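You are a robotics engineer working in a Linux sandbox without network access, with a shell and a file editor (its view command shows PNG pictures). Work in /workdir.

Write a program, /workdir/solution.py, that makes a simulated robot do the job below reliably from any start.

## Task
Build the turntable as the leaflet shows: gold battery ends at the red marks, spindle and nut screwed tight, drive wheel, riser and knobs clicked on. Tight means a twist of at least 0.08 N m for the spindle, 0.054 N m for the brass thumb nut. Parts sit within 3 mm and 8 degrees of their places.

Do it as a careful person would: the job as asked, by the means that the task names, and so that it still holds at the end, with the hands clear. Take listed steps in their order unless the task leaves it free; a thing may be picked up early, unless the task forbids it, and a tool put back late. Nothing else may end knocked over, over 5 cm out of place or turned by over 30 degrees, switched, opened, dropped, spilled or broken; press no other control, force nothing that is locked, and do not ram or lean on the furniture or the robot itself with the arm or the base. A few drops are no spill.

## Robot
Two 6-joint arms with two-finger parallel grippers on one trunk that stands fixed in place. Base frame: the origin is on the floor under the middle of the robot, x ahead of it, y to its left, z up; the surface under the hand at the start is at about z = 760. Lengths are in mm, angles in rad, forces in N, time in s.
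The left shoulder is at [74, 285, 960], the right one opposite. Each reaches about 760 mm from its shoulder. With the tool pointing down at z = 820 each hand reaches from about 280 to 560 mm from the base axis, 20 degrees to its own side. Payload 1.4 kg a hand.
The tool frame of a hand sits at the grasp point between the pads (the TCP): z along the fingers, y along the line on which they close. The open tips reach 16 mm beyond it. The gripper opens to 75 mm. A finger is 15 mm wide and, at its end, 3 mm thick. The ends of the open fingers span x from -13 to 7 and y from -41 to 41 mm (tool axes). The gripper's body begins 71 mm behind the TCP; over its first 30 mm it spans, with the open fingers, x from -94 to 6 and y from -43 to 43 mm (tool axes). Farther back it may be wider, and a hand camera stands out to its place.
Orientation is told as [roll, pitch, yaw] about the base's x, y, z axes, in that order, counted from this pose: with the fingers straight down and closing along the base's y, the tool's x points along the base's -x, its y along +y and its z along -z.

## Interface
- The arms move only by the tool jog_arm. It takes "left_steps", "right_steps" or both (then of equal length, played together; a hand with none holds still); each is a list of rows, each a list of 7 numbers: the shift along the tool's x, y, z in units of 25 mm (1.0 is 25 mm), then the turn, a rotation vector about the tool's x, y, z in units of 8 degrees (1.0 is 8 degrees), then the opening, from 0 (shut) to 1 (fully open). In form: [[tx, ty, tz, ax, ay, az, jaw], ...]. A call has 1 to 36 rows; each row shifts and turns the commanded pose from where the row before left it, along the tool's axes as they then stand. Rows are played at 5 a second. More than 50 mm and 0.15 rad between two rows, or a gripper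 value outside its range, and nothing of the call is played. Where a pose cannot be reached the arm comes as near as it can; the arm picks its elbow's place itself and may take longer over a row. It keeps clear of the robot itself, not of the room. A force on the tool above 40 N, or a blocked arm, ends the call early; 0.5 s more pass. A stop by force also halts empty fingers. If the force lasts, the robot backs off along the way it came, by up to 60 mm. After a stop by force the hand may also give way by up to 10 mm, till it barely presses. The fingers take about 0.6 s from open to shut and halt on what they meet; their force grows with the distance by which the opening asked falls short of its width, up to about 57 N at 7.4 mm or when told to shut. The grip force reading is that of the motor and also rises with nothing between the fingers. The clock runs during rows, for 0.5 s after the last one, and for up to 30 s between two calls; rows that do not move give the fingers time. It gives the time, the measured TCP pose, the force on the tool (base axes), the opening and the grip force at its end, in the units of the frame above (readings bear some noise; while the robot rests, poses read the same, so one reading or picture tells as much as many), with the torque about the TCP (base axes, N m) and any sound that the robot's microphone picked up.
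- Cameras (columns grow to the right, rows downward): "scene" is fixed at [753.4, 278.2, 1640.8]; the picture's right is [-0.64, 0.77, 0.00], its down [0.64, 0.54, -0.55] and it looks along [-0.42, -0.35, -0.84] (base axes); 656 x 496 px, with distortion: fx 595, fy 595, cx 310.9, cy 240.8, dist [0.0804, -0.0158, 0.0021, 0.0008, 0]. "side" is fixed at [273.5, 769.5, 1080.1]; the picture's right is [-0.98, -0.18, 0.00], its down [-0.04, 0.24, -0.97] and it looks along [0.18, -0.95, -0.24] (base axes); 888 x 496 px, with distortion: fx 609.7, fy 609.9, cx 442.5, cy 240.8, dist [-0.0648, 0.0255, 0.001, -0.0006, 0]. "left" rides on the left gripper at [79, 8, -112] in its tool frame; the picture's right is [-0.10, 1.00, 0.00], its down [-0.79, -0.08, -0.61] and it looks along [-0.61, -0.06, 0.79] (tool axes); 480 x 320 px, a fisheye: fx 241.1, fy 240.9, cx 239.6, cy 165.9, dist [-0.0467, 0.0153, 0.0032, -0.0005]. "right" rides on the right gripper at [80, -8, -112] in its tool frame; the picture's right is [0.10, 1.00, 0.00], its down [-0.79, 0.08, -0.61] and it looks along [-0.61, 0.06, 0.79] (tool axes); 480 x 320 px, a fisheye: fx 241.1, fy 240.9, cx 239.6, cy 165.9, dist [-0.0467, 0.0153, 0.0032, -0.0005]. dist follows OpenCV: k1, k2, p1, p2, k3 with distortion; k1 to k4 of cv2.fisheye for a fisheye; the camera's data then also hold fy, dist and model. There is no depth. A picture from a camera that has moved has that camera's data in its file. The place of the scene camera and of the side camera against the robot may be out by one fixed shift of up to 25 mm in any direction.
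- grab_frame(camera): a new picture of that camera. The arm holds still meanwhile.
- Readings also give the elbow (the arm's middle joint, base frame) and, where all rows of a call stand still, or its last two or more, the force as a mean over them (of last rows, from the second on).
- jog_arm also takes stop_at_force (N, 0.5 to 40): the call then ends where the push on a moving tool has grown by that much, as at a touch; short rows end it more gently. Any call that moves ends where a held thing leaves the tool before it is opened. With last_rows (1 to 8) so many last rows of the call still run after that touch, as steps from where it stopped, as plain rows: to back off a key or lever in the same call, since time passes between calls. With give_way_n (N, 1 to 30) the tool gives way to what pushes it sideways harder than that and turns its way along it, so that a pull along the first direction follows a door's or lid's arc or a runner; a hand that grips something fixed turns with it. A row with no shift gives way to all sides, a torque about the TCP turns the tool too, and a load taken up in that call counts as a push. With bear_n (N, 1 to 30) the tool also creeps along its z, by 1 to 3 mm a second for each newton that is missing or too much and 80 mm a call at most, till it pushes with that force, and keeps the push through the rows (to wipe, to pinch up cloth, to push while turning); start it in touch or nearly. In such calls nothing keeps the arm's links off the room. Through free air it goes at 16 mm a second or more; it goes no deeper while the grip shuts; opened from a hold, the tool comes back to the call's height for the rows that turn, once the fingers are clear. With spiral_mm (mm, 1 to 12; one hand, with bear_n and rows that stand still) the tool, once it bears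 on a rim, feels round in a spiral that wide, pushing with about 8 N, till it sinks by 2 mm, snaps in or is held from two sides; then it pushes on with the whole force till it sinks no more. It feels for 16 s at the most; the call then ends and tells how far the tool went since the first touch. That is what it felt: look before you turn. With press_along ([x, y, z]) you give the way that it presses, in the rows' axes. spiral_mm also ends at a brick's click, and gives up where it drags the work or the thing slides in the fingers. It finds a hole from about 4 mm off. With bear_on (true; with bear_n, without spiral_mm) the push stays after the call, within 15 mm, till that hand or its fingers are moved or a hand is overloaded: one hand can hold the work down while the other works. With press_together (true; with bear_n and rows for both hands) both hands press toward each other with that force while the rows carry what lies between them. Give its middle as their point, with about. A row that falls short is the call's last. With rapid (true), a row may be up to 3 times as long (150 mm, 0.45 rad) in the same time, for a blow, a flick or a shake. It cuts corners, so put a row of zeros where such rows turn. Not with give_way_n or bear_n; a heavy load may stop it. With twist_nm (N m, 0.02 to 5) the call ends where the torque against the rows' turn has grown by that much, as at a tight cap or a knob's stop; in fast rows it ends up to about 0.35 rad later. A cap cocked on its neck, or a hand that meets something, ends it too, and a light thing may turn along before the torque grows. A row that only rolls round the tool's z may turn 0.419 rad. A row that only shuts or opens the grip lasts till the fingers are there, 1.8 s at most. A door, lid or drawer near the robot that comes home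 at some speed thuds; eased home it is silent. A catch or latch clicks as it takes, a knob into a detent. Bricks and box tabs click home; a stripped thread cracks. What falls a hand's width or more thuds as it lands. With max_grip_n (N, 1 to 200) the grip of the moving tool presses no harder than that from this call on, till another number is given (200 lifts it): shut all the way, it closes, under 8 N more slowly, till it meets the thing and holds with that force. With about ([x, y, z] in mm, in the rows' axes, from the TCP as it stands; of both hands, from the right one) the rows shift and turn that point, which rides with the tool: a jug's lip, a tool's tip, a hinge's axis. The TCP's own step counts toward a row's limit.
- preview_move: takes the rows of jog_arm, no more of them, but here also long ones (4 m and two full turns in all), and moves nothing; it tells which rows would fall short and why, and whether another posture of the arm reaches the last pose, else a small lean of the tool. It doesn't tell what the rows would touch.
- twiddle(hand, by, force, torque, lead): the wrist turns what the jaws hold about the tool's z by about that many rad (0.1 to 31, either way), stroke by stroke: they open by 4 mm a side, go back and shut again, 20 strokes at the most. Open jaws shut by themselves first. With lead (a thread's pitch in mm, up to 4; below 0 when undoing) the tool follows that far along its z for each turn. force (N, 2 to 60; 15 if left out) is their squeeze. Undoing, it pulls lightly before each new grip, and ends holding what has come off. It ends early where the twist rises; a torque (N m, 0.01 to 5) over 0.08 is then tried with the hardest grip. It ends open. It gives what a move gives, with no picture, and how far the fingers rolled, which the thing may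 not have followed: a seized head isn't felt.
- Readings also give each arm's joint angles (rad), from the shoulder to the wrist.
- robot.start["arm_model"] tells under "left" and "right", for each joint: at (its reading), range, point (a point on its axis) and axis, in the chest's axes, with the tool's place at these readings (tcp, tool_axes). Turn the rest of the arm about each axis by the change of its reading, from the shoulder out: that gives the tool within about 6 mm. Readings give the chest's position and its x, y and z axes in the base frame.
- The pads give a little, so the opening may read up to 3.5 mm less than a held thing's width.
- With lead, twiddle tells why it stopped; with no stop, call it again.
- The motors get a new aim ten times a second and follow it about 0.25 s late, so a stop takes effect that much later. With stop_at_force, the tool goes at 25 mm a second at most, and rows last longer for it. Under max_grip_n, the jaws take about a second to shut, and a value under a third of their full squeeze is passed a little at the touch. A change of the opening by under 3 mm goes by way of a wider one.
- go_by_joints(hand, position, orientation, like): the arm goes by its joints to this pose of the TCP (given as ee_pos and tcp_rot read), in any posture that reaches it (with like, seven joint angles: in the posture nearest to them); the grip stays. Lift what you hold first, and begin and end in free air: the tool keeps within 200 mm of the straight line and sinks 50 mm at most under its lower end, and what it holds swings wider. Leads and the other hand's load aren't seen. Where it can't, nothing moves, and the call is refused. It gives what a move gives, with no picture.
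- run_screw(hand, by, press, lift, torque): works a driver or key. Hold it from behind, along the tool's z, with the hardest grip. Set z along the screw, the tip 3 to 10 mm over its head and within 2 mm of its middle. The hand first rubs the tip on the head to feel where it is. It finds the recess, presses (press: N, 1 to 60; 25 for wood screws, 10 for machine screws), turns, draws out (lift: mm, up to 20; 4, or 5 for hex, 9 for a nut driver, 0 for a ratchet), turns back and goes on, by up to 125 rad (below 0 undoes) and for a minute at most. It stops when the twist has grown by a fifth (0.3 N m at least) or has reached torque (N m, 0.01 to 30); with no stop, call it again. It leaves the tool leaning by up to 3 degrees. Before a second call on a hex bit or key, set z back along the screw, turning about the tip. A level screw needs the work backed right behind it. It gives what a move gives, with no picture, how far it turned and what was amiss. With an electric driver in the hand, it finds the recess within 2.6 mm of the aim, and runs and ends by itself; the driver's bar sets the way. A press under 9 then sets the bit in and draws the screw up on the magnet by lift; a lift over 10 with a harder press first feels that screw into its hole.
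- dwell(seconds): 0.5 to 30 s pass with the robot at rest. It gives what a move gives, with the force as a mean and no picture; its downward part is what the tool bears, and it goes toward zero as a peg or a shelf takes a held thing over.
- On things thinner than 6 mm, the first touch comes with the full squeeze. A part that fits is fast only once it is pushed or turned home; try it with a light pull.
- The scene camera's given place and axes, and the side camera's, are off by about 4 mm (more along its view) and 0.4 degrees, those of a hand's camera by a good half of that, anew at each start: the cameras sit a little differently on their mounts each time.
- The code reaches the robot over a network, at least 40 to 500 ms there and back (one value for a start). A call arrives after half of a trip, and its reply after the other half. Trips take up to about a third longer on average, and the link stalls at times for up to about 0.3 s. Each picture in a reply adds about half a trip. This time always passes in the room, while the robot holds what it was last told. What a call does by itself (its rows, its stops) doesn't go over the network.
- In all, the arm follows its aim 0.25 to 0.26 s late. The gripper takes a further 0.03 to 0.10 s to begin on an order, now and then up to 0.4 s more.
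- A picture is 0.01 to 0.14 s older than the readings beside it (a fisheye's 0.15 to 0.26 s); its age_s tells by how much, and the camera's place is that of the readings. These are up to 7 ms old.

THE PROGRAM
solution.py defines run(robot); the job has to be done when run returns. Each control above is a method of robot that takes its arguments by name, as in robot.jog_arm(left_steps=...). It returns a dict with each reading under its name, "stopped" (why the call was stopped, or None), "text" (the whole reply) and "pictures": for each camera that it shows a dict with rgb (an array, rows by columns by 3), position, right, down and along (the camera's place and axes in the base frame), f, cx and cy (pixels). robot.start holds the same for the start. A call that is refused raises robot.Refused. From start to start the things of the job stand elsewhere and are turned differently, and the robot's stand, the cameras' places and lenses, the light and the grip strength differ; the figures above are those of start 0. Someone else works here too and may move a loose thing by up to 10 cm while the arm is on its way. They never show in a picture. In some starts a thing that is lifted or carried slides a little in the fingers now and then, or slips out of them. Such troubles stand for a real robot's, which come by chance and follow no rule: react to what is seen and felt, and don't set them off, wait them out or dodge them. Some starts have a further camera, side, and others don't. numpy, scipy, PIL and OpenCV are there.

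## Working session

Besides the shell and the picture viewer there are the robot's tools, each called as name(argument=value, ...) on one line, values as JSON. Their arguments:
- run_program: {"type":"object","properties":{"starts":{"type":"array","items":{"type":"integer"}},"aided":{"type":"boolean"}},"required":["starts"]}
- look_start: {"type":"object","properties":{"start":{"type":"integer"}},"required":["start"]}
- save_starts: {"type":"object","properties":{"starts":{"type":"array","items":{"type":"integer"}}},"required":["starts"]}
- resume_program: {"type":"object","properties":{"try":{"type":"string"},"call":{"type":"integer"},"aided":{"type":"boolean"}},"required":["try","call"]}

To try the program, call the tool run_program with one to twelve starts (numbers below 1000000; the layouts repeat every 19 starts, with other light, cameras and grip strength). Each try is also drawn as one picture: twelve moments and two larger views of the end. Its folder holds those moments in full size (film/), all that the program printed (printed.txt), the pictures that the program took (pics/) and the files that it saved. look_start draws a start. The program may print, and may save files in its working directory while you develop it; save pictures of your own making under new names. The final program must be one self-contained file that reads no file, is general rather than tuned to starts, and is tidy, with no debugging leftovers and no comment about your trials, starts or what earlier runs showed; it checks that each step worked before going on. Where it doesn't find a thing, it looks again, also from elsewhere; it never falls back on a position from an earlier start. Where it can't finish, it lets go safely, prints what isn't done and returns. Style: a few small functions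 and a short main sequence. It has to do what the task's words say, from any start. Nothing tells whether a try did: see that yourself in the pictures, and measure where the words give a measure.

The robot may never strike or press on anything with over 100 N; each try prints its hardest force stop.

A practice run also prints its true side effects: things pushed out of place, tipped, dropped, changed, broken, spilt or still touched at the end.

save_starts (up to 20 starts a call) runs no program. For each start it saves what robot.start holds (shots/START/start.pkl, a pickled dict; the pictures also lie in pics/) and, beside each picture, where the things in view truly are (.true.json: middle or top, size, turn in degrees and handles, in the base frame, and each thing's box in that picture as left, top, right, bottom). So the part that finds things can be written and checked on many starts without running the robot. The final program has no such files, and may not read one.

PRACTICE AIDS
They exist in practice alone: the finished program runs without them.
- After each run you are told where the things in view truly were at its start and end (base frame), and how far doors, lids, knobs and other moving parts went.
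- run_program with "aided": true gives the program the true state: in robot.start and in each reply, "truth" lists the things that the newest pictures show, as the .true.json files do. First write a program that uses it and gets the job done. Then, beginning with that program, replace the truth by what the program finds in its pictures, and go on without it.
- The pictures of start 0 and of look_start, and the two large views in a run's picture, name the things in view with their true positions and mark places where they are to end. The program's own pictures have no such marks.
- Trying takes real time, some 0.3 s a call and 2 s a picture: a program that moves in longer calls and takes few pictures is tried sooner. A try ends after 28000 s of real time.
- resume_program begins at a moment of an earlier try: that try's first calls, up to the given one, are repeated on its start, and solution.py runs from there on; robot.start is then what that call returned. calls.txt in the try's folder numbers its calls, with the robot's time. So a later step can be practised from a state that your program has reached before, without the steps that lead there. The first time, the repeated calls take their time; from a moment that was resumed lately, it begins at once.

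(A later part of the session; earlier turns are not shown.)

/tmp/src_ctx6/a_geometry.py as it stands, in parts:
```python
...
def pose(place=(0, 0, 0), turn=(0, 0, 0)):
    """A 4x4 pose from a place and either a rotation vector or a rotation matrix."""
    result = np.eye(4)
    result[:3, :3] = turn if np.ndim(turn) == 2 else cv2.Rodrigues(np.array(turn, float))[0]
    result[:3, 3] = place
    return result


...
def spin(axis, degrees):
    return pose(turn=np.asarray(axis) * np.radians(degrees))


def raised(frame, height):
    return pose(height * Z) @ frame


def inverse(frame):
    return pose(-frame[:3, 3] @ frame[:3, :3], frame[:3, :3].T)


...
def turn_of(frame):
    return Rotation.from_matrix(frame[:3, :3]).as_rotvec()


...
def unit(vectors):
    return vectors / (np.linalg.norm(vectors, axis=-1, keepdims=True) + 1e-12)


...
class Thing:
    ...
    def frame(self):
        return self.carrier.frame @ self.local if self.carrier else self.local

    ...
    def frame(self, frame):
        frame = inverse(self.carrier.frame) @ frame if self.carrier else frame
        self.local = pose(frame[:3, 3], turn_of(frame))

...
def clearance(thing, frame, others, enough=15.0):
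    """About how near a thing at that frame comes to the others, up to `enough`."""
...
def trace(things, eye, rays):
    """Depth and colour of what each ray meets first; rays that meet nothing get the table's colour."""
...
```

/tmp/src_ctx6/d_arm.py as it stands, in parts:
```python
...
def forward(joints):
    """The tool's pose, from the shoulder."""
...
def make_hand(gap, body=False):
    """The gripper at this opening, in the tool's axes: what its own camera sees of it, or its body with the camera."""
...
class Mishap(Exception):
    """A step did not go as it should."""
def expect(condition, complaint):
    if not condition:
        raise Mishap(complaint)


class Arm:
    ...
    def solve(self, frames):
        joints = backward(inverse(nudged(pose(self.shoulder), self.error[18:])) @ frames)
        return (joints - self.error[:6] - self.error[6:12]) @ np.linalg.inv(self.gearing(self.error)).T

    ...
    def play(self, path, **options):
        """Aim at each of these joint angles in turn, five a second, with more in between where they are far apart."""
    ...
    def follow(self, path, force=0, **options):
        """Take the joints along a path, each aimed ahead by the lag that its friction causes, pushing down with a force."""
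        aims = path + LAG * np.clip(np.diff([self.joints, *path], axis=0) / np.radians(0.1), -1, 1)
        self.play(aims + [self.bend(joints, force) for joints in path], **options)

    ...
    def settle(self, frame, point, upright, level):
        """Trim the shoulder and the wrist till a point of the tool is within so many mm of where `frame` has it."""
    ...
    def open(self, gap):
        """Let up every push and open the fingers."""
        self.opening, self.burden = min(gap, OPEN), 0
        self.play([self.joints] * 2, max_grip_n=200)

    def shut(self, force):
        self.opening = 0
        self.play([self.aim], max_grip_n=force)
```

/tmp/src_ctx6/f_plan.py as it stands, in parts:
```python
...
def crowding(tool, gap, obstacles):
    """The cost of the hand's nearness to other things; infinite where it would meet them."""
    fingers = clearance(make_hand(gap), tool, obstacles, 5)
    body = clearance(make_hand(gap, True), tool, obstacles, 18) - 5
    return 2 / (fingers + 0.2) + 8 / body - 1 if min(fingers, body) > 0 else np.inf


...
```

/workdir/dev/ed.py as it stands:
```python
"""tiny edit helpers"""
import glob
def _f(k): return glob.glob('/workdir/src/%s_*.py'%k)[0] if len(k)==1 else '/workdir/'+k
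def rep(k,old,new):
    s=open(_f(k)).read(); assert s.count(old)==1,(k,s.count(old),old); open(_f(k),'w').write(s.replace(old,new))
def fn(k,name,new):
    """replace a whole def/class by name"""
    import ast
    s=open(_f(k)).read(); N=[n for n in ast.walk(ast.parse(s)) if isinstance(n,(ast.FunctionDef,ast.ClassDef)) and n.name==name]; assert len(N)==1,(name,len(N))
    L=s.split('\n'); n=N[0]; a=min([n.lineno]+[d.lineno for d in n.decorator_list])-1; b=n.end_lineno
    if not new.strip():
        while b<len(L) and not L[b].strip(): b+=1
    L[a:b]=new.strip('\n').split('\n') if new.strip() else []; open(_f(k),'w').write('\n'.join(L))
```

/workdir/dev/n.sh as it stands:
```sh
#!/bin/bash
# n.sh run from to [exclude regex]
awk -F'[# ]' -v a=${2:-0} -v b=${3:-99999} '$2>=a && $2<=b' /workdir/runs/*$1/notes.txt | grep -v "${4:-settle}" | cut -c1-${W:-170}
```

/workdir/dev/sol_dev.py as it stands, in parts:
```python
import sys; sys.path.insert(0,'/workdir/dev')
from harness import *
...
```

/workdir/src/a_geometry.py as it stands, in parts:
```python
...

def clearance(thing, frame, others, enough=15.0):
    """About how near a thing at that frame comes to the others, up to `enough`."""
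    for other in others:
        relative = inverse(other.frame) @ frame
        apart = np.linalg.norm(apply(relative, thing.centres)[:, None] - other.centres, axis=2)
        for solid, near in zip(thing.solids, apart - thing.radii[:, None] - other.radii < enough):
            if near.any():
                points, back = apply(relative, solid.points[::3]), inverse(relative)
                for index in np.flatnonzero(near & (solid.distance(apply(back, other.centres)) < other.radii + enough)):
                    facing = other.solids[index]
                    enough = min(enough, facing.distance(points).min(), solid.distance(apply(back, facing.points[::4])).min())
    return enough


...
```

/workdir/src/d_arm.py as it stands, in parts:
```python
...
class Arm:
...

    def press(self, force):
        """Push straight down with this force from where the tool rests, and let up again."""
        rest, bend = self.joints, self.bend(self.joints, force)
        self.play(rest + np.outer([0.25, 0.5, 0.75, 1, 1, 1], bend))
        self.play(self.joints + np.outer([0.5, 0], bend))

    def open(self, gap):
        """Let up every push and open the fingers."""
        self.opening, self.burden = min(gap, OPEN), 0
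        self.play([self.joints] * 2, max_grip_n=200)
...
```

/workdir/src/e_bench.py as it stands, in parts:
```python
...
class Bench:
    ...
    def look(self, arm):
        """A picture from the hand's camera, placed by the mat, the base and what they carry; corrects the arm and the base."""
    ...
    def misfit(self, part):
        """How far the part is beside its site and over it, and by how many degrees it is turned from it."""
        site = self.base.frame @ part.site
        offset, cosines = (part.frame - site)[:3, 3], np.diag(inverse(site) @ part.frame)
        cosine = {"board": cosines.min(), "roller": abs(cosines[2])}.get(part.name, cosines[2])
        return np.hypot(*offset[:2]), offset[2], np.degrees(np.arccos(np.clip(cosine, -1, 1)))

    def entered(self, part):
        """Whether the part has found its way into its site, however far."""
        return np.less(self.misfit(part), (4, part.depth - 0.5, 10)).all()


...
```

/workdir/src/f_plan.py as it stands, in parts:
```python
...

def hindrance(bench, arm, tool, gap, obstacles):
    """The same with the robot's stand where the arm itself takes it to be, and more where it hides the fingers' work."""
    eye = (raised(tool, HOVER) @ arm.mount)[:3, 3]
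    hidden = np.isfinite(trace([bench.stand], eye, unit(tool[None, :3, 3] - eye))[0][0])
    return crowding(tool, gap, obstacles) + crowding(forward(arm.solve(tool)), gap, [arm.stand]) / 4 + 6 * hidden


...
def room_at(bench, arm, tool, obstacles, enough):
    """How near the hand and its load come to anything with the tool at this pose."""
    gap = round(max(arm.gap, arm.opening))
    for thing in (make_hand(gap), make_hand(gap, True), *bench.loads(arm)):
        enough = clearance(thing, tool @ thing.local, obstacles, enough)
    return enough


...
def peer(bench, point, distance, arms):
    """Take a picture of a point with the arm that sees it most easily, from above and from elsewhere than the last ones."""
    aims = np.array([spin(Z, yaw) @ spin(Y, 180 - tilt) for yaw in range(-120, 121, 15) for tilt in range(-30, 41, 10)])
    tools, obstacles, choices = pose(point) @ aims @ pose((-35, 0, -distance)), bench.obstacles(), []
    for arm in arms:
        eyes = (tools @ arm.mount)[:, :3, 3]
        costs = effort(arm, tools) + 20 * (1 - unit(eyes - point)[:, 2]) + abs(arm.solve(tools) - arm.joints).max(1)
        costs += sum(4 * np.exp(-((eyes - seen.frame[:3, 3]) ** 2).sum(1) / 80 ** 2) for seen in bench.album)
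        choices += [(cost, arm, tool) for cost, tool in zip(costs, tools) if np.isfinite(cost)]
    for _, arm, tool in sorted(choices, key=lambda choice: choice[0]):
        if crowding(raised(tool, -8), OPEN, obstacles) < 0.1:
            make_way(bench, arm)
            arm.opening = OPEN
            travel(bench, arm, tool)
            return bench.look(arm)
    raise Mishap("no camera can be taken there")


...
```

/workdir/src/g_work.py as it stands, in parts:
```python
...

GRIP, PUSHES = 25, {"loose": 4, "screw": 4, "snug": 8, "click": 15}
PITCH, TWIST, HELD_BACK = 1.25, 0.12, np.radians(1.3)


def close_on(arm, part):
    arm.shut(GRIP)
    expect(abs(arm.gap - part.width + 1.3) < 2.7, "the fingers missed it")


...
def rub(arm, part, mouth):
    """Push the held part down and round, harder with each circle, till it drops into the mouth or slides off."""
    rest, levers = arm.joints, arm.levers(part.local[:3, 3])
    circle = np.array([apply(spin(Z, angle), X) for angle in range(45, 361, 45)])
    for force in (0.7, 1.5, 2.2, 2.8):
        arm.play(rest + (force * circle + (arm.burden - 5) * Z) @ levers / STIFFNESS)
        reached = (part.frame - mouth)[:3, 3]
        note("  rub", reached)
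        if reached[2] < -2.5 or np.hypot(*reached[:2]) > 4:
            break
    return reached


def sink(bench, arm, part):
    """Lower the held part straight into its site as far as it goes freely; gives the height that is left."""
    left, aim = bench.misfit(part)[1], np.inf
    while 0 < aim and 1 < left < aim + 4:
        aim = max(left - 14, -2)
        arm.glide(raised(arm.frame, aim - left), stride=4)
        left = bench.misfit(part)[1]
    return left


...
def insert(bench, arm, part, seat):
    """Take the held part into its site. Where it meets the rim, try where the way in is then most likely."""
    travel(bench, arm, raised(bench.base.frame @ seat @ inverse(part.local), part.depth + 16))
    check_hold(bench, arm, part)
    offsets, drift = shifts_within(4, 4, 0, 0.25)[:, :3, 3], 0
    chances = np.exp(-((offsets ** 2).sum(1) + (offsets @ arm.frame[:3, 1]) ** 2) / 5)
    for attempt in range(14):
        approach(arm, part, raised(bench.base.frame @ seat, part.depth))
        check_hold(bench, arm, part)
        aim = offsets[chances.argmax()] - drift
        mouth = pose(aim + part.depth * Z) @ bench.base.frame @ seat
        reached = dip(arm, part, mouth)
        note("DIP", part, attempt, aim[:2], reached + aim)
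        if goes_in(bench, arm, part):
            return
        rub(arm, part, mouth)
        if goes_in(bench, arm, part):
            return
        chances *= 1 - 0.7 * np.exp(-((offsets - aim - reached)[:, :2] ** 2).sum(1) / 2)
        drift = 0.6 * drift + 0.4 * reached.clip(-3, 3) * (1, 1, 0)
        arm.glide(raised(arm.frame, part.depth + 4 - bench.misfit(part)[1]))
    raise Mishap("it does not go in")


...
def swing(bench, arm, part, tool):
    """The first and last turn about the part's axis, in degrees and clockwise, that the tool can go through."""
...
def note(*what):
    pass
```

```bash
cd /workdir/dev && cat > /tmp/e2.py <<'EOF'
import sys; sys.path.insert(0,'/workdir/dev')
from ed import *
fn('d','press','''
    def press(self, force):
        """Push straight down from where the tool rests with this force, or as hard as the robot allows, and let up again."""
        rest, bend = self.joints, self.bend(self.joints, force)
        with contextlib.suppress(Mishap):
            self.play(rest + np.outer([0.25, 0.5, 0.75, 1, 1, 1], bend))
            self.play(self.joints + np.outer([0.5, 0], bend))
        expect(self.gap > 5, "it has slipped")
''')
fn('f','hindrance','''
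def own_room(arm, tool, gap):
    """How near the hand comes to the robot's stand where the arm itself takes that to be, up to 15 mm."""
    return min(clearance(make_hand(gap, body), forward(arm.solve(tool)), [arm.stand], 15) for body in (False, True))


def hindrance(bench, arm, tool, gap, obstacles):
    """The cost of crowding, and more where the arm shies away from the robot's stand or that hides the fingers' work."""
    eye = (raised(tool, HOVER) @ arm.mount)[:3, 3]
    hidden = np.isfinite(trace([bench.stand], eye, unit(tool[None, :3, 3] - eye))[0][0])
    return crowding(tool, gap, obstacles) + (15 - own_room(arm, tool, gap)) ** 2 / 12 + 6 * hidden
''')
rep('f','''        enough = clearance(thing, tool @ thing.local, obstacles, enough)
    return enough''','''        enough = clearance(thing, tool @ thing.local, obstacles, enough)
    return min(enough, own_room(arm, tool, gap))''')
rep('f','if crowding(raised(tool, -8), OPEN, obstacles) < 0.1:','if hindrance(bench, arm, raised(tool, -8), OPEN, obstacles) < 0.1:')
rep('a','def clearance(thing, frame, others, enough=15.0):','def clearance(thing, frame, others, enough):')
rep('g','''GRIP, PUSHES = 25, {"loose": 4, "screw": 4, "snug": 8, "click": 15}
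PITCH, TWIST, HELD_BACK = 1.25, 0.12, np.radians(1.3)''','''GRIP, PUSHES = 25, {"loose": 4, "screw": 8, "snug": 8, "click": 15}
PITCH, TWIST, HELD_BACK = 1.25, 0.12, np.radians(1.6)''')
rep('g','''def close_on(arm, part):
    arm.shut(GRIP)''','''def close_on(arm, part, force=GRIP):
    arm.shut(force)''')
fn('g','goes_in','''
def goes_in(bench, arm, part, least):
    """Whether the held part is so far past the mouth of its site and, unless a thread holds it up, sinks on from there."""
    below = bench.entered(part) and bench.misfit(part)[1] < part.depth - least
    return below and (part.joint == "screw" or sink(bench, arm, part) < part.depth - 3.5 and bench.entered(part))
''')
rep('g','''        if goes_in(bench, arm, part):
            return
        rub(arm, part, mouth)
        if goes_in(bench, arm, part):
            return
''','''        if goes_in(bench, arm, part, 2):
            return
        if part.site[2, 2] > 0.5:
            rub(arm, part, mouth)
            if goes_in(bench, arm, part, 1.3):
                return
''')
rep('g','''            break
    return reached


def sink''','''            return


def sink''')
fn('g','screw','''
def arc(arm, tool, start, end):
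    """Joint angles that take the tool from one turn to the other."""
    return arm.solve(np.array([tool(angle) for angle in np.linspace(start, end, 2 + int(abs(end - start) / 7.3))[1:]]))


def stroke(arm, tool, start, end):
    """Turn the part in one go; tells whether a rising twist has stopped that."""
    try:
        arm.follow(arc(arm, tool, start, end), 4, twist_nm=TWIST)
    except Mishap:
        return True
    return False


def tighten(arm, tool, start, end):
    """Turn the part by small steps; tells whether it has come to hold the wrist back with about 0.2 N m."""
    for angle in np.arange(start, max(start - 70, end), -2.5):
        arm.follow(arm.solve(np.array([tool(angle - 2), tool(angle - 2.5)])), 8)
        note("PROBE", angle, np.degrees(arm.aim - arm.joints), arm.gap, arm.reply[arm.side + "_finger_force"], arm.reply[arm.side + "_wrist_torque"][2])
        if (arm.joints - arm.aim)[5] > HELD_BACK:
            return True
    return False


def screw(bench, arm, part):
    """Turn the held part clockwise, stroke by stroke, till it stops; then tighten it in a new and firmer grip."""
    arm.press(PUSHES["screw"])
    hold = pose(part.site[:3, 3], Z * turn_of(part.frame)[2]) @ inverse(part.local)
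    height, angle, stopped = np.clip(bench.misfit(part)[1], 0, 8), 0, False

    def tool(angle):
        return pose(bench.base.frame[:3, 3] + max(height, 0) * Z) @ spin(Z, angle) @ hold

    first, last = swing(bench, arm, part, tool)
    note("swing", first, last, height)
    for _ in range(80):
        expect("crack" not in arm.heard and height > -3, "its thread does not take")
        if stopped and tighten(arm, tool, angle, last):
            return
        stopped = not stopped and (stroke(arm, tool, angle, last) or height < -0.5)
        reached = np.degrees(turn_of(arm.frame @ inverse(tool((angle + last) / 2)))[2]) + (angle + last) / 2
        note("STROKE", height, reached, (arm.frame - tool(reached))[:3, 3], np.degrees(arm.aim - arm.joints))
        height, angle = height - (angle - reached) / 360 * PITCH, first
        arm.open(part.width + MARGIN + 4)
        arm.follow(arc(arm, tool, reached, first))
        part.carrier, part.local = bench.base, raised(part.site, max(height, 0))
        bench.look(arm)
        arm.settle(tool(first), PAD, 1.5, 1.5)
        close_on(arm, part, GRIP + 10 * stopped)
    raise Mishap("it does not get tight")
''')
EOF
python /tmp/e2.py; grep -n 'clearance(' ../src/*.py | cut -c1-140; cd ..; W=130 dev/n.sh 021_start36 0 900 'settle\|look\|  spot\|inhand\|shut\|  press\|PROBE\|STROKE\|PRESSED\|SEARCH'
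```

```text
../src/a_geometry.py:184:def clearance(thing, frame, others, enough):
../src/f_plan.py:19:    fingers = clearance(make_hand(gap), tool, obstacles, 5)
../src/f_plan.py:20:    body = clearance(make_hand(gap, True), tool, obstacles, 18) - 5
../src/f_plan.py:26:    return min(clearance(make_hand(gap, body), forward(arm.solve(tool)), [arm.stand], 15) for body in (False, True))
../src/f_plan.py:71:            if clearance(room, pose(place), bench.things(part), 1) > 0)
../src/f_plan.py:93:        enough = clearance(thing, tool @ thing.local, obstacles, enough)
#34 PLAN roller 0 left (14, 0) base (10, 45) t=65
#48 DIP roller 0 [0.,0.] [-1.2,0.6,-4.2]
#54 PLAN roller 1 left (14, 0) base (10, -45) t=112
#72 DIP roller 0 [0.,0.] [0.3,1.6,-5.]
#78 PLAN roller 2 left (22, 0) base (20, -45) t=143
#98 DIP roller 0 [0.,0.] [-1.,1.1,-0.7]
#99   rub [-0.8,0.5,-6.]
#105 PLAN roller 3 right (25, 0) base (25, 45) t=178
#122 DIP roller 0 [0.,0.] [-0.3,-0.3,-3.9]
#128 PLAN battery 4 left (0, 0) mat (0, 135) t=214
#147 PLAN battery 4 left (0, -45) base (0, 0) t=252
#164 DIP battery 0 [0.,0.] [-0.3,-0.7,-4.7]
#170 PLAN battery 5 left (0, 0) base (0, 0) t=285
#189 DIP battery 0 [0.,0.] [-1.3,-1.4,-4.8]
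#195 PLAN board 6 left (25, 0) base (25, 0) t=317
#213 DIP board 0 [0.,0.] [0.1,-1.4,-5.6]
#219 PLAN motor 7 left (25, -90) base (25, 0) t=349
#242 DIP motor 0 [0.,0.] [0.6,-0.4,-5.]
#248 PLAN wheel 8 left (0, 50) base (0, 70) t=392
#269 DIP wheel 0 [0.,0.] [-0.,0.3,-2.2]
#270   ! heard: snap
#275 PLAN spindle 9 left (-5, 50) base (-5, 70) t=427
#301 DIP spindle 0 [0.,0.] [0.2,1.3,-3.5]
#303 swing 30 -170 7.54
#365   ! stopped in row 26 (left hand): the torque grew by the amount asked
#379 PLAN bearing 10 left (0, 10) base (0, 70) t=693
#405 DIP bearing 0 [0.,0.] [0.,0.6,-5.3]
#417   NOSPOT spindle 0.53 0.53 48 [0.,0.,0.]
#417 PLAN platter 11 left (0, 100) base (0, 70) t=742
#434 DIP platter 0 [0.,0.] [-0.1,0.8,-5.3]
#441 PLAN washer 12 left (0, 20) base (0, 70) t=775
#454 DIP washer 0 [0.,0.] [-0.1,0.7,-4.5]
#460 PLAN nut 13 left (-5, 10) base (-5, 70) t=806
#481 DIP nut 0 [0.,0.] [0.3,1.,-2.7]
#483 swing 30 -170 6.87
#552   ! stopped in row 26 (left hand): the torque grew by the amount asked
#566 PLAN knob 14 left (-5, 40) base (-5, -100) t=1057
#588 DIP knob 0 [0.,0.] [-0.6,0.2,-4.6]
#589   ! heard: snap
#594 PLAN knob 15 left (0, 20) base (0, -70) t=1096
#608 DIP knob 0 [0.,0.] [-0.5,-0.4,-5.3]
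#609   ! heard: snap
#614 PLAN riser 16 left (-4, 119) base (10, -20) t=1126
#631 DIP riser 0 [0.,0.] [-1.,-0.5,-6.1]
#634   ! heard: snap
#643 END t=1178 cpu 96
```

View /workdir/runs/021_start36/film.png

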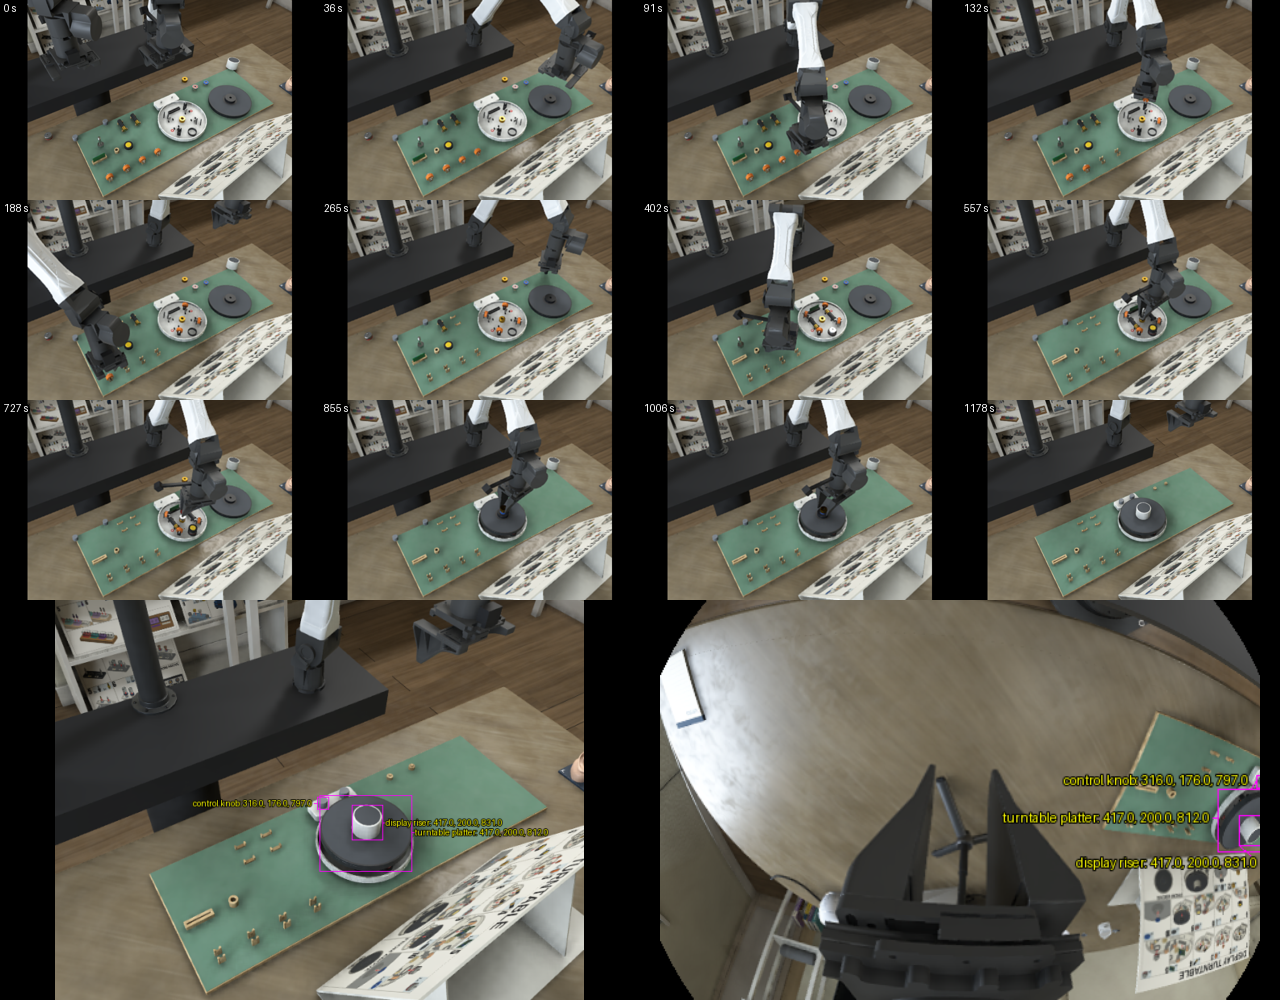

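run_program(starts=[43,73,32,21])

```text
start 43: the program ran to its end; ended at 1524 s after 1025 calls; force stops 0; side effects: none; picture: runs/022_start43/film.png
truly, at the start (base frame, mm): roller middle [632.0, -142.0, 783.0], turned -90.0 degrees; roller middle [632.0, -198.0, 783.0], turned -90.0 degrees; roller middle [632.0, -254.0, 783.0], turned -90.0 degrees; roller middle [632.0, -310.0, 783.0], turned -90.0 degrees; battery middle [478.0, -141.0, 779.0], turned -90.0 degrees; battery middle [478.0, -193.0, 779.0], turned -90.0 degrees; circuit board middle [556.0, -312.0, 784.0], turned -90.0 degrees; motor middle [394.0, -108.0, 772.0], turned -49.0 degrees; ball bearing middle [458.0, 140.0, 780.0], turned -90.0 degrees; turntable platter middle [580.0, 210.0, 782.0], turned -90.0 degrees; spacer washer middle [458.0, 195.0, 779.0], turned -90.0 degrees; drive wheel middle [558.0, -197.0, 774.0], turned -90.0 degrees; spindle middle [535.0, -264.0, 799.0], turned -108.0 degrees; brass thumb nut middle [385.0, 288.0, 766.0], turned -61.0 degrees; display riser middle [514.0, 368.0, 783.0], turned -148.0 degrees; control knob middle [405.0, -162.0, 767.0], turned 70.0 degrees
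truly, at the end (base frame, mm): roller middle [608.0, 40.0, 797.0], turned -45.0 degrees; roller middle [527.0, 41.0, 797.0], turned -135.0 degrees; roller middle [608.0, -41.0, 797.0], turned -135.0 degrees; roller middle [526.0, -41.0, 797.0], turned -45.0 degrees; battery middle [567.0, 36.0, 786.0], turned 90.0 degrees; battery middle [567.0, -36.0, 786.0], turned -90.0 degrees; circuit board middle [515.0, 0.0, 793.0], turned -90.0 degrees; motor middle [628.0, 0.0, 791.0], turned 13.0 degrees; ball bearing middle [568.0, -1.0, 805.0], turned -99.0 degrees; turntable platter middle [568.0, 0.0, 812.0], turned -146.0 degrees; spacer washer middle [568.0, 0.0, 827.0], turned -45.0 degrees; drive wheel middle [628.0, 0.0, 801.0], turned -48.0 degrees; spindle middle [568.0, 0.0, 810.0], turned -67.0 degrees; brass thumb nut middle [568.0, 0.0, 836.0], turned -18.0 degrees; display riser middle [568.0, 0.0, 831.0], turned 113.0 degrees; control knob middle [467.0, 24.0, 797.0], turned 121.0 degrees
The turntable is built.
finds 1 cpu 125

start 73: the program ran to its end; ended at 1070 s after 571 calls; force stops 0; side effects: none; picture: runs/022_start73/film.png
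truly, at the start (base frame, mm): roller middle [532.0, -42.0, 783.0], turned -90.0 degrees; roller middle [532.0, -98.0, 783.0], turned -90.0 degrees; roller middle [532.0, -154.0, 783.0], turned -90.0 degrees; roller middle [532.0, -210.0, 783.0], turned -90.0 degrees; battery middle [378.0, -41.0, 779.0], turned -90.0 degrees; battery middle [378.0, -93.0, 779.0], turned -90.0 degrees; circuit board middle [456.0, -212.0, 784.0], turned -90.0 degrees; motor middle [284.0, -224.0, 772.0], turned 175.0 degrees; ball bearing middle [358.0, 240.0, 780.0], turned -90.0 degrees; turntable platter middle [480.0, 310.0, 782.0], turned -90.0 degrees; spacer washer middle [358.0, 295.0, 779.0], turned -90.0 degrees; drive wheel middle [472.0, -90.0, 774.0], turned -57.0 degrees; spindle middle [425.0, -173.0, 799.0], turned -5.0 degrees; brass thumb nut middle [278.0, 285.0, 766.0], turned -127.0 degrees; display riser middle [363.0, 466.0, 783.0], turned 62.0 degrees; control knob middle [282.0, -110.0, 767.0], turned -37.0 degrees
truly, at the end (base frame, mm): roller middle [508.0, 141.0, 797.0], turned -45.0 degrees; roller middle [426.0, 141.0, 797.0], turned 46.0 degrees; roller middle [508.0, 59.0, 797.0], turned -135.0 degrees; roller middle [426.0, 59.0, 797.0], turned -45.0 degrees; battery middle [466.0, 136.0, 786.0], turned 90.0 degrees; battery middle [468.0, 64.0, 786.0], turned -90.0 degrees; circuit board middle [416.0, 100.0, 793.0], turned -89.0 degrees; motor middle [354.0, -177.0, 781.0], turned 69.0 degrees; ball bearing middle [358.0, 240.0, 780.0], turned -90.0 degrees; turntable platter middle [480.0, 310.0, 782.0], turned -90.0 degrees; spacer washer middle [358.0, 295.0, 779.0], turned -90.0 degrees; drive wheel middle [472.0, -90.0, 774.0],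 turned -57.0 degrees; spindle middle [425.0, -173.0, 799.0], turned -5.0 degrees; brass thumb nut middle [278.0, 285.0, 766.0], turned -127.0 degrees; display riser middle [363.0, 467.0, 783.0], turned 62.0 degrees; control knob middle [282.0, -110.0, 767.0], turned -37.0 degrees
dev limit
finds 8 cpu 229

start 32: the program ran to its end; ended at 796 s after 478 calls; force stops 0; side effects: none; picture: runs/022_start32/film.png
truly, at the start (base frame, mm): roller middle [432.0, 8.0, 783.0], turned -90.0 degrees; roller middle [432.0, -48.0, 783.0], turned -90.0 degrees; roller middle [432.0, -104.0, 783.0], turned -90.0 degrees; roller middle [432.0, -160.0, 783.0], turned -90.0 degrees; battery middle [278.0, 9.0, 779.0], turned -90.0 degrees; battery middle [278.0, -43.0, 779.0], turned -90.0 degrees; circuit board middle [356.0, -162.0, 784.0], turned -90.0 degrees; motor middle [218.0, 178.0, 772.0], turned 84.0 degrees; ball bearing middle [258.0, 290.0, 780.0], turned -90.0 degrees; turntable platter middle [392.0, 438.0, 782.0], turned 172.0 degrees; spacer washer middle [258.0, 345.0, 779.0], turned -90.0 degrees; drive wheel middle [358.0, -47.0, 774.0], turned -90.0 degrees; spindle middle [388.0, -89.0, 799.0], turned -146.0 degrees; brass thumb nut middle [210.0, 428.0, 766.0], turned 133.0 degrees; display riser middle [231.0, 560.0, 777.0], turned -62.0 degrees; control knob middle [216.0, -68.0, 767.0], turned 125.0 degrees
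truly, at the end (base frame, mm): roller middle [408.0, 192.0, 797.0], turned -44.0 degrees; roller middle [326.0, 192.0, 797.0], turned -135.0 degrees; roller middle [407.0, 109.0, 797.0], turned -135.0 degrees; roller middle [325.0, 109.0, 797.0], turned -45.0 degrees; battery middle [366.0, 186.0, 786.0], turned 90.0 degrees; battery middle [367.0, 114.0, 786.0], turned -90.0 degrees; circuit board middle [315.0, 150.0, 793.0], turned -90.0 degrees; motor middle [426.0, 150.0, 791.0], turned 142.0 degrees; ball bearing middle [367.0, 150.0, 809.0], turned 162.0 degrees; turntable platter middle [367.0, 150.0, 817.0], turned -88.0 degrees; spacer washer middle [258.0, 345.0, 779.0], turned -90.0 degrees; drive wheel middle [426.0, 150.0, 801.0], turned -51.0 degrees; spindle middle [367.0, 150.0, 815.0], turned 112.0 degrees; brass thumb nut middle [210.0, 428.0, 766.0], turned 133.0 degrees; display riser middle [231.0, 560.0, 777.0], turned -62.0 degrees; control knob middle [216.0, -68.0, 767.0], turned 125.0 degrees
Traceback (most recent call last):
  File "/workdir/dev/harness.py", line 90, in go
    try: (fn or g_work.run)(robot)
         ~~~~~~~~~~~~~~~~~~^^^^^^^
  File "/workdir/src/g_work.py", line 348, in run
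    assemble(bench, bench.parts[11:])
    ~~~~~~~~^^^^^^^^^^^^^^^^^^^^^^^^^
  File "/workdir/dev/harness.py", line 53, in w
    try: r=fn(*a,**k)
           ~~^^^^^^^^
  File "/workdir/src/g_work.py", line 332, in assemble
    fit(bench, part)
    ~~~^^^^^^^^^^^^^
  File "/workdir/dev/harness.py", line 53, in w
    try: r=fn(*a,**k)
           ~~^^^^^^^^
  File "/workdir/src/g_work.py", line 317, in fit
    find(bench, part)
    ~~~~^^^^^^^^^^^^^
  File "/workdir/dev/harness.py", line 53, in w
    try: r=fn(*a,**k)
           ~~^^^^^^^^
  File "/workdir/src/g_work.py", line 304, in find
    if make_sure(bench, part, pictures, LIKELY if places is SURVEY else SURE):
       ~~~~~~~~~^^^^^^^^^^^^^^^^^^^^^^^^^^^^^^^^^^^^^^^^^^^^^^^^^^^^^^^^^^^^^
  File "/workdir/src/g_work.py", line 279, in make_sure
    if search(bench, part, pictures, least):
       ~~~~~~^^^^^^^^^^^^^^^^^^^^^^^^^^^^^^
  File "/workdir/dev/harness.py", line 53, in w
    try: r=fn(*a,**k)
           ~~^^^^^^^^
  File "/workdir/src/e_bench.py", line 200, in search
    tries = [(frame, best_views(bench, pictures, frame[:3, 3]), 0.1) for frame in berths]
                     ~~~~~~~~~~^^^^^^^^^^^^^^^^^^^^^^^^^^^^^^^
  File "/workdir/src/e_bench.py", line 162, in best_views
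    sights = sights.mean(1) * (sights > 0).mean(1) ** 2
             ~~~~~~~~~~~^^^
numpy.exceptions.AxisError: axis 1 is out of bounds for array of dimension 1
finds 3 cpu 125

start 21: the program ran to its end; ended at 1285 s after 672 calls; force stops 0; side effects: none; picture: runs/022_start21/film.png
truly, at the start (base frame, mm): roller middle [482.0, -42.0, 783.0], turned -90.0 degrees; roller middle [482.0, -98.0, 783.0], turned -90.0 degrees; roller middle [482.0, -154.0, 783.0], turned -90.0 degrees; roller middle [482.0, -210.0, 783.0], turned -90.0 degrees; battery middle [328.0, -41.0, 779.0], turned -90.0 degrees; battery middle [328.0, -93.0, 779.0], turned -90.0 degrees; circuit board middle [406.0, -212.0, 784.0], turned -90.0 degrees; motor middle [233.0, -21.0, 772.0], turned 130.0 degrees; ball bearing middle [308.0, 240.0, 780.0], turned -90.0 degrees; turntable platter middle [430.0, 310.0, 782.0], turned -90.0 degrees; spacer washer middle [308.0, 295.0, 779.0], turned -90.0 degrees; drive wheel middle [408.0, -97.0, 774.0], turned -90.0 degrees; spindle middle [408.0, -152.0, 801.0], turned -90.0 degrees; brass thumb nut middle [232.0, 267.0, 766.0], turned 10.0 degrees; display riser middle [289.0, 416.0, 786.0], turned -132.0 degrees; control knob middle [234.0, -117.0, 767.0], turned -170.0 degrees
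truly, at the end (base frame, mm): roller middle [458.0, 141.0, 797.0], turned -45.0 degrees; roller middle [376.0, 141.0, 797.0], turned 45.0 degrees; roller middle [458.0, 59.0, 797.0], turned -135.0 degrees; roller middle [376.0, 59.0, 797.0], turned -45.0 degrees; battery middle [417.0, 135.0, 786.0], turned 90.0 degrees; battery middle [417.0, 64.0, 786.0], turned -89.0 degrees; circuit board middle [365.0, 100.0, 793.0], turned -90.0 degrees; motor middle [477.0, 100.0, 791.0], turned 0.0 degrees; ball bearing middle [417.0, 100.0, 805.0], turned 160.0 degrees; turntable platter middle [417.0, 100.0, 812.0], turned -130.0 degrees; spacer washer middle [417.0, 100.0, 827.0], turned 149.0 degrees; drive wheel middle [477.0, 100.0, 801.0], turned -74.0 degrees; spindle middle [417.0, 100.0, 810.0], turned -78.0 degrees; brass thumb nut middle [417.0, 100.0, 836.0], turned -99.0 degrees; display riser middle [417.0, 100.0, 831.0], turned 78.0 degrees; control knob middle [316.0, 76.0, 797.0], turned 60.0 degrees
The turntable is built.
finds 0 cpu 123
```

```bash
cd /workdir; W=130 dev/n.sh 022_start32 270 900 'settle\|look \|inhand\|  press\|  rub'
```

```text
#271 PRESSED [0.5,0.3,0.4]
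#274   spot motor 0.83 0.81 100 [-0.6,-0.2,0.]
#274 PLAN wheel 8 left (0, -140) base (0, -100) t=435
#277   spot wheel 1.32 1.32 175 [-0.3,-0.1,-0.]
#282   shut 28.50 26.10 [0.2,1.6,1.7,0.1,0.2,0.1]
#283   spot wheel 1.27 1.27 129 [-0.2,-0.1,0.]
#296 DIP wheel 0 [0.,0.] [-0.3,0.7,-1.5]
#298   ! heard: snap
#300 PRESSED [1.9,-0.2,0.1]
#303   spot wheel 1.20 1.20 149 [-0.3,0.,-0.]
#303 PLAN spindle 9 left (-5, -150) base (-5, -110) t=481
#305   spot spindle 0.89 0.89 138 [0.1,0.2,-0.]
#309   shut 20.90 21.00 [0.3,1.6,-5.4,0.5,-0.1,0.1]
#310   spot spindle 0.56 0.56 137 [0.4,0.2,-0.]
#319 DIP spindle 0 [0.,0.] [-0.1,-0.7,-3.6]
#321 swing 170 -30 7.24
#322 STROKE 7.24 -29.69 [-0.1,-0.4,-0.3] [0.4,0.2,1.,0.2,-1.5,-0.7]
#327   shut 20.10 27.00 [0.1,-0.2,0.1,-0.1,-0.1,0.1]
#328 STROKE 7.13 -29.57 [0.3,-0.2,-2.] [0.3,-0.2,1.,0.5,-1.4,-0.7]
#332   shut 18.20 20.40 [2.6,1.5,0.1,-0.3,-0.3,0.9]
#333 STROKE 6.44 -29.55 [-1.,-0.9,-1.5] [0.4,-0.2,1.3,-0.2,-1.1,-0.8]
#337   shut 20.50 20.50 [-0.5,0.2,0.4,0.1,0.1,0.3]
#338 STROKE 5.75 -29.65 [0.8,1.2,-0.8] [0.1,0.1,0.9,0.3,-1.6,-0.4]
#342   shut 20.50 20.80 [-0.9,-0.5,0.4,-0.1,0.,0.4]
#343 STROKE 5.06 -29.70 [-0.3,0.3,-0.7] [0.2,0.1,1.,0.1,-1.3,-0.5]
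#347   shut 18.20 26.20 [-0.1,-0.2,0.1,-0.3,-0.1,0.6]
#348   ! stopped in row 8 (left hand): the torque grew by the amount asked
#349 STROKE 4.36 133.38 [0.5,0.4,-0.1] [-0.1,-0.1,0.1,-0.2,-0.,0.1]
#357   shut 20.90 32.10 [0.9,-1.,-1.,-0.2,-0.1,0.3]
#358 PROBE 170.00 [-0.2,2.2,0.5,-0.3,2.7,-1.8] 21.30 32.20 0.21
#361   spot spindle 0.90 0.90 133 [0.7,1.3,0.]
#361 PLAN bearing 10 left (-5, 0) base (-5, -110) t=618
#363   spot bearing 0.92 0.92 212 [-0.1,0.1,-0.]
#368   shut 20.90 26.70 [0.6,0.1,0.2,0.4,-0.2,-0.1]
#369   spot bearing 0.82 0.82 148 [-0.1,0.,0.]
#378 DIP bearing 0 [0.,0.] [-0.6,-0.7,-5.8]
#384 PRESSED [0.3,4.1,0.3]
#387 PRESSED [1.4,3.6,0.1]
#390 PRESSED [1.1,3.8,0.1]
#390   MISHAP in push_home it does not go home
#392 FIND bearing t=662
#396 SEARCH bearing 2 0.96 [15.8,0.7,49.] tilt 0 ENTERED cpu 1.0
#400 SEARCH bearing 2 0.93 [16.1,0.3,49.] tilt 0 ENTERED cpu 1.1
#400 PLAN bearing 10 left (0, 40) base (0, 50) t=677
#402   spot bearing 0.91 0.91 126 [-0.2,-0.4,0.]
#404   shut 20.50 21.60 [-0.2,-0.2,-0.3,-0.2,0.,0.]
#405   spot bearing 0.83 0.83 78 [0.2,0.,0.]
#408 PRESSED [0.4,4.,0.3]
#411 PRESSED [0.9,3.7,0.2]
#414 PRESSED [0.9,3.7,0.3]
#414   MISHAP in push_home it does not go home
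#416 FIND bearing t=701
#420 SEARCH bearing 2 0.97 [16.6,0.1,49.] tilt 0 ENTERED cpu 1.1
#424 SEARCH bearing 2 0.85 [17.6,0.3,45.] tilt 0 ENTERED cpu 1.2
#424 PLAN bearing 10 left (0, -60) base (0, -60) t=714
#426   spot bearing 0.92 0.94 129 [-1.2,-0.8,0.]
#429   shut 21.30 20.80 [0.7,0.4,-0.8,-0.,-0.2,0.]
#430   spot bearing 0.70 0.69 85 [0.6,-1.1,0.]
#432 PRESSED [2.3,0.2,0.1]
#435   spot bearing 0.95 0.94 127 [0.4,-1.3,0.]
#439   spot roller 0.91 0.61 6 [0.,-0.,-0.]
#439   spot roller 1.26 1.26 84 [0.,0.3,-0.2]
#439   spot roller 1.23 1.23 86 [-0.,-0.,1.2]
#439   spot roller 1.20 1.20 103 [-0.2,-0.4,0.5]
#439   spot battery 1.02 1.03 109 [1.1,-0.1,0.3]
#439   spot battery 0.97 0.99 102 [-1.5,0.1,-0.]
#439   NOSPOT board 0.55 0.46 60 [0.,0.,0.]
#439   spot board 0.57 0.58 83 [-0.,-0.8,0.6]
#439   spot motor 0.81 0.84 1 [0.,-0.,0.]
#439   spot wheel 1.10 1.10 99 [0.2,0.1,0.]
#439   spot spindle 0.63 0.55 38 [0.4,0.2,0.]
#439   spot bearing 0.79 0.78 121 [0.8,0.5,0.]
#439 PLAN platter 11 left (0, -50) base (0, 50) t=739
#441   spot platter 1.26 1.26 551 [-0.6,0.2,0.]
#447   shut 39.50 26.20 [1.3,0.8,0.2,-0.,-0.4,0.1]
#448   spot platter 1.34 1.34 479 [-0.1,0.1,0.]
#461 DIP platter 0 [0.,0.] [-0.5,0.7,-6.6]
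#466 PRESSED [0.6,4.7,0.4]
#469 PRESSED [0.6,4.7,0.4]
#472 PRESSED [0.6,4.9,0.4]
#472   MISHAP in push_home it does not go home
#474 FIND platter t=787
#478 END t=795 cpu 125
```

```bash
cd /workdir; W=130 dev/n.sh 022_start73 0 900 'settle\|look \|inhand\|  press\|  rub\|  spot\|shut\|PRESSED' | head -90
```

```text
#34 SEARCH riser 11 1.40 [-87.2,366.5,22.7] tilt 13  cpu 6.2
#34 SEARCH platter 11 1.33 [29.9,210.3,21.8] tilt 0  cpu 1.1
#34 SEARCH wheel 11 1.20 [21.7,-189.5,13.8] tilt 0  cpu 1.2
#34 SEARCH motor 11 1.02 [-165.4,-323.7,12.5] tilt 0  cpu 5.7
#34 SEARCH nut 11 1.37 [-172.5,184.9,6.] tilt 0  cpu 1.2
#34 SEARCH spindle 11 0.97 [-25.4,-273.,39.] tilt 0  cpu 4.1
#34 SEARCH knob 11 1.34 [-167.9,-210.3,7.3] tilt 0  cpu 2.1
#34 SEARCH knob 11 1.12 [-144.2,-346.5,7.3] tilt 0  cpu 1.7
#34 PLAN roller 0 left (32, 4) base (27, 49) t=60
#59 DIP roller 0 [0.,0.] [-1.,-0.1,-5.1]
#65 PLAN roller 1 right (18, 4) base (25, 139) t=127
#92 DIP roller 0 [0.,0.] [1.,-0.7,-0.7]
#104 DIP roller 1 [-0.9,0.8] [-1.1,0.9,-0.9]
#108 DIP roller 2 [-0.7,-0.4] [-0.6,-1.4,-2.8]
#115 PLAN roller 2 right (14, 4) base (22, -41) t=192
#138 DIP roller 0 [0.,0.] [0.5,-1.9,-5.2]
#145 PLAN roller 3 right (20, 4) base (22, 49) t=231
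#158 DIP roller 0 [0.,0.] [0.6,-0.8,-3.9]
#164 PLAN battery 4 right (0, 4) mat (0, 135) t=261
#180 PLAN battery 4 left (5, -45) base (5, 4) t=288
#198 DIP battery 0 [0.,0.] [-1.2,-0.7,-5.6]
#204 PLAN battery 5 left (18, 4) base (15, 4) t=326
#219 DIP battery 0 [0.,0.] [-1.,0.4,-5.7]
#225 PLAN board 6 right (25, 4) base (25, 4) t=356
#246 DIP board 0 [0.,0.] [0.5,0.6,-0.6]
#252 PLAN motor 7 left (30, -66) base (30, -26) t=398
#264   ! stopped in row 9 (left hand): the held thing left the tool
#265   MISHAP in insert stopped in row 9 (left hand): the held thing left the tool; the commanded pose is now the measured one
#267 FIND motor t=431
#272 SEARCH motor 2 NONE 0.79 cpu 1.6
#281 SEARCH motor 6 NONE 0.81 cpu 1.8
#305 SEARCH motor 17 0.86 [-95.9,-277.7,20.7] tilt 90  cpu 4.3
#309 SEARCH motor 2 0.83 [-96.,-277.5,20.7] tilt 90  cpu 1.1
#309 PLAN motor 7 right (0, -17) mat (0, -45) t=523
#311   NOSPOT motor 0.45 0.45 134 [0.,0.,0.]
#311   MISHAP in grasp it is not where it was seen
#312 FIND motor t=533
#316 SEARCH motor 2 NONE 0.86 cpu 1.6
#324 SEARCH motor 6 NONE 0.84 cpu 1.9
#348 SEARCH motor 17 0.92 [-95.6,-277.9,20.7] tilt 90  cpu 5.0
#352 SEARCH motor 2 0.87 [-95.9,-277.5,20.7] tilt 90  cpu 1.0
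#352 PLAN motor 7 right (14, -18) mat (10, -45) t=612
#354   NOSPOT motor 0.44 0.47 139 [0.,0.,0.]
#354   MISHAP in grasp it is not where it was seen
#355 FIND motor t=622
#359 SEARCH motor 2 NONE 0.87 cpu 1.5
#367 SEARCH motor 6 NONE 0.84 cpu 1.4
#391 SEARCH motor 17 0.84 [-95.7,-277.7,20.7] tilt 90  cpu 6.2
#395 SEARCH motor 2 0.83 [-95.9,-277.7,20.7] tilt 90  cpu 1.0
#395 PLAN motor 7 right (18, -17) mat (15, -45) t=700
#397   NOSPOT motor 0.36 0.36 130 [0.,0.,0.]
#397   MISHAP in grasp it is not where it was seen
#398 FIND motor t=712
#402 SEARCH motor 2 NONE 0.92 cpu 1.1
#410 SEARCH motor 6 NONE 0.86 cpu 1.7
#434 SEARCH motor 17 0.89 [-95.8,-277.8,20.7] tilt 90  cpu 4.2
#438 SEARCH motor 2 0.83 [-95.8,-277.5,20.7] tilt 90  cpu 0.7
#438 PLAN motor 7 right (-11, -17) mat (-5, 135) t=788
#440   NOSPOT motor 0.54 0.54 140 [0.,0.,0.]
#440   MISHAP in grasp it is not where it was seen
#441 FIND motor t=800
#445 SEARCH motor 2 NONE 0.86 cpu 1.0
#453 SEARCH motor 6 NONE 0.83 cpu 2.0
#477 SEARCH motor 17 0.87 [-95.6,-278.,20.7] tilt 90  cpu 3.6
#481 SEARCH motor 2 0.82 [-95.9,-277.7,20.7] tilt 90  cpu 0.7
#481 PLAN motor 7 right (25, -16) mat (25, -45) t=875
#483   NOSPOT motor 0.36 0.35 130 [0.,0.,0.]
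#483   MISHAP in grasp it is not where it was seen
#484 FIND motor t=888
#488 SEARCH motor 2 NONE 0.87 cpu 0.9
#496 SEARCH motor 6 NONE 0.85 cpu 1.2
#520 SEARCH motor 17 0.90 [-95.7,-277.8,20.7] tilt 90  cpu 3.5
#524 SEARCH motor 2 0.90 [-95.8,-277.6,20.7] tilt 90  cpu 0.7
#524 PLAN motor 7 right (20, -17) mat (0, 135) t=961
#526   NOSPOT motor 0.47 0.47 131 [0.,0.,0.]
#526   MISHAP in grasp it is not where it was seen
#527 FIND motor t=974
#531 SEARCH motor 2 NONE 0.86 cpu 0.9
#539 SEARCH motor 6 NONE 0.85 cpu 1.1
#563 SEARCH motor 17 0.86 [-95.6,-277.8,20.7] tilt 90  cpu 3.1
#567 SEARCH motor 2 0.83 [-95.9,-277.7,20.7] tilt 90  cpu 0.8
#567 PLAN motor 7 left (27, -17) mat (27, -90) t=1048
#570   NOSPOT motor 0.40 0.39 123 [0.,0.,0.]
#570   MISHAP in grasp it is not where it was seen
#571 FIND motor t=1070
#571 END t=1070 cpu 229
```

```bash
cd /workdir/dev; cat ov.py; python ov.py 022_start73 5 32 3 307 309 311 354 397 440
```

```text
"""ov.py run scale half cols n... : overlays (half=0: whole picture)"""
from harness import *
sc,half,cols=map(int,sys.argv[2:5]); ims=[]; R=Replay(sys.argv[1])
for n in sys.argv[5:]:
    if 'start' in n: R=Replay(n); continue
    raw=n.endswith('r'); n=int(n.rstrip('r')); a,p=R.at(n); B=R.B; c=apply(a.frame,PAD)
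    for k,t in R.after(n):
        try: spot(B,p,t,6) if k=='spot' else spot_in_hand(B,p,t)
        except Mishap: pass
        if t.local is not None: c=apply(t.frame,t.points.mean(0))
    u=np.clip(p.pixels(c).round().astype(int),half,(480-half,320-half))
    ims.append(tag(overlay(p,B.things()[:1] if raw else B.things()+B.loads(a),sc,(u[0]-half,u[1]-half,u[0]+half,u[1]+half) if half else None,B.things()),n))
sheet(ims,cols)
#307   look r 0.99 507 [0.9,-0.2,0.4,0.,-0.2,-0.] base [0.,-0.,0.]
#309   look r 0.96 516 [0.2,0.2,0.2,0.1,-0.1,0.] base [0.,-0.,0.]
#311   look r 0.88 751 [-0.2,0.,0.2,-0.,0.,0.1] base [-0.1,0.1,-0.1]
#311   NOSPOT motor 0.45 0.45 134 [0.,0.,0.]
#354   look r 0.84 915 [-0.3,-0.1,-0.1,-0.,0.,0.1] base [-0.,0.2,0.2]
#354   NOSPOT motor 0.44 0.47 139 [0.,0.,0.]
#397   look r 0.84 623 [0.1,-0.6,0.,-0.1,-0.,-0.] base [0.1,0.3,0.]
#397   NOSPOT motor 0.36 0.36 130 [0.,0.,0.]
#440   look r 0.85 957 [-0.4,0.,-0.,-0.,0.1,0.] base [-0.1,0.1,0.2]
#440   NOSPOT motor 0.54 0.54 140 [0.,0.,0.]
```

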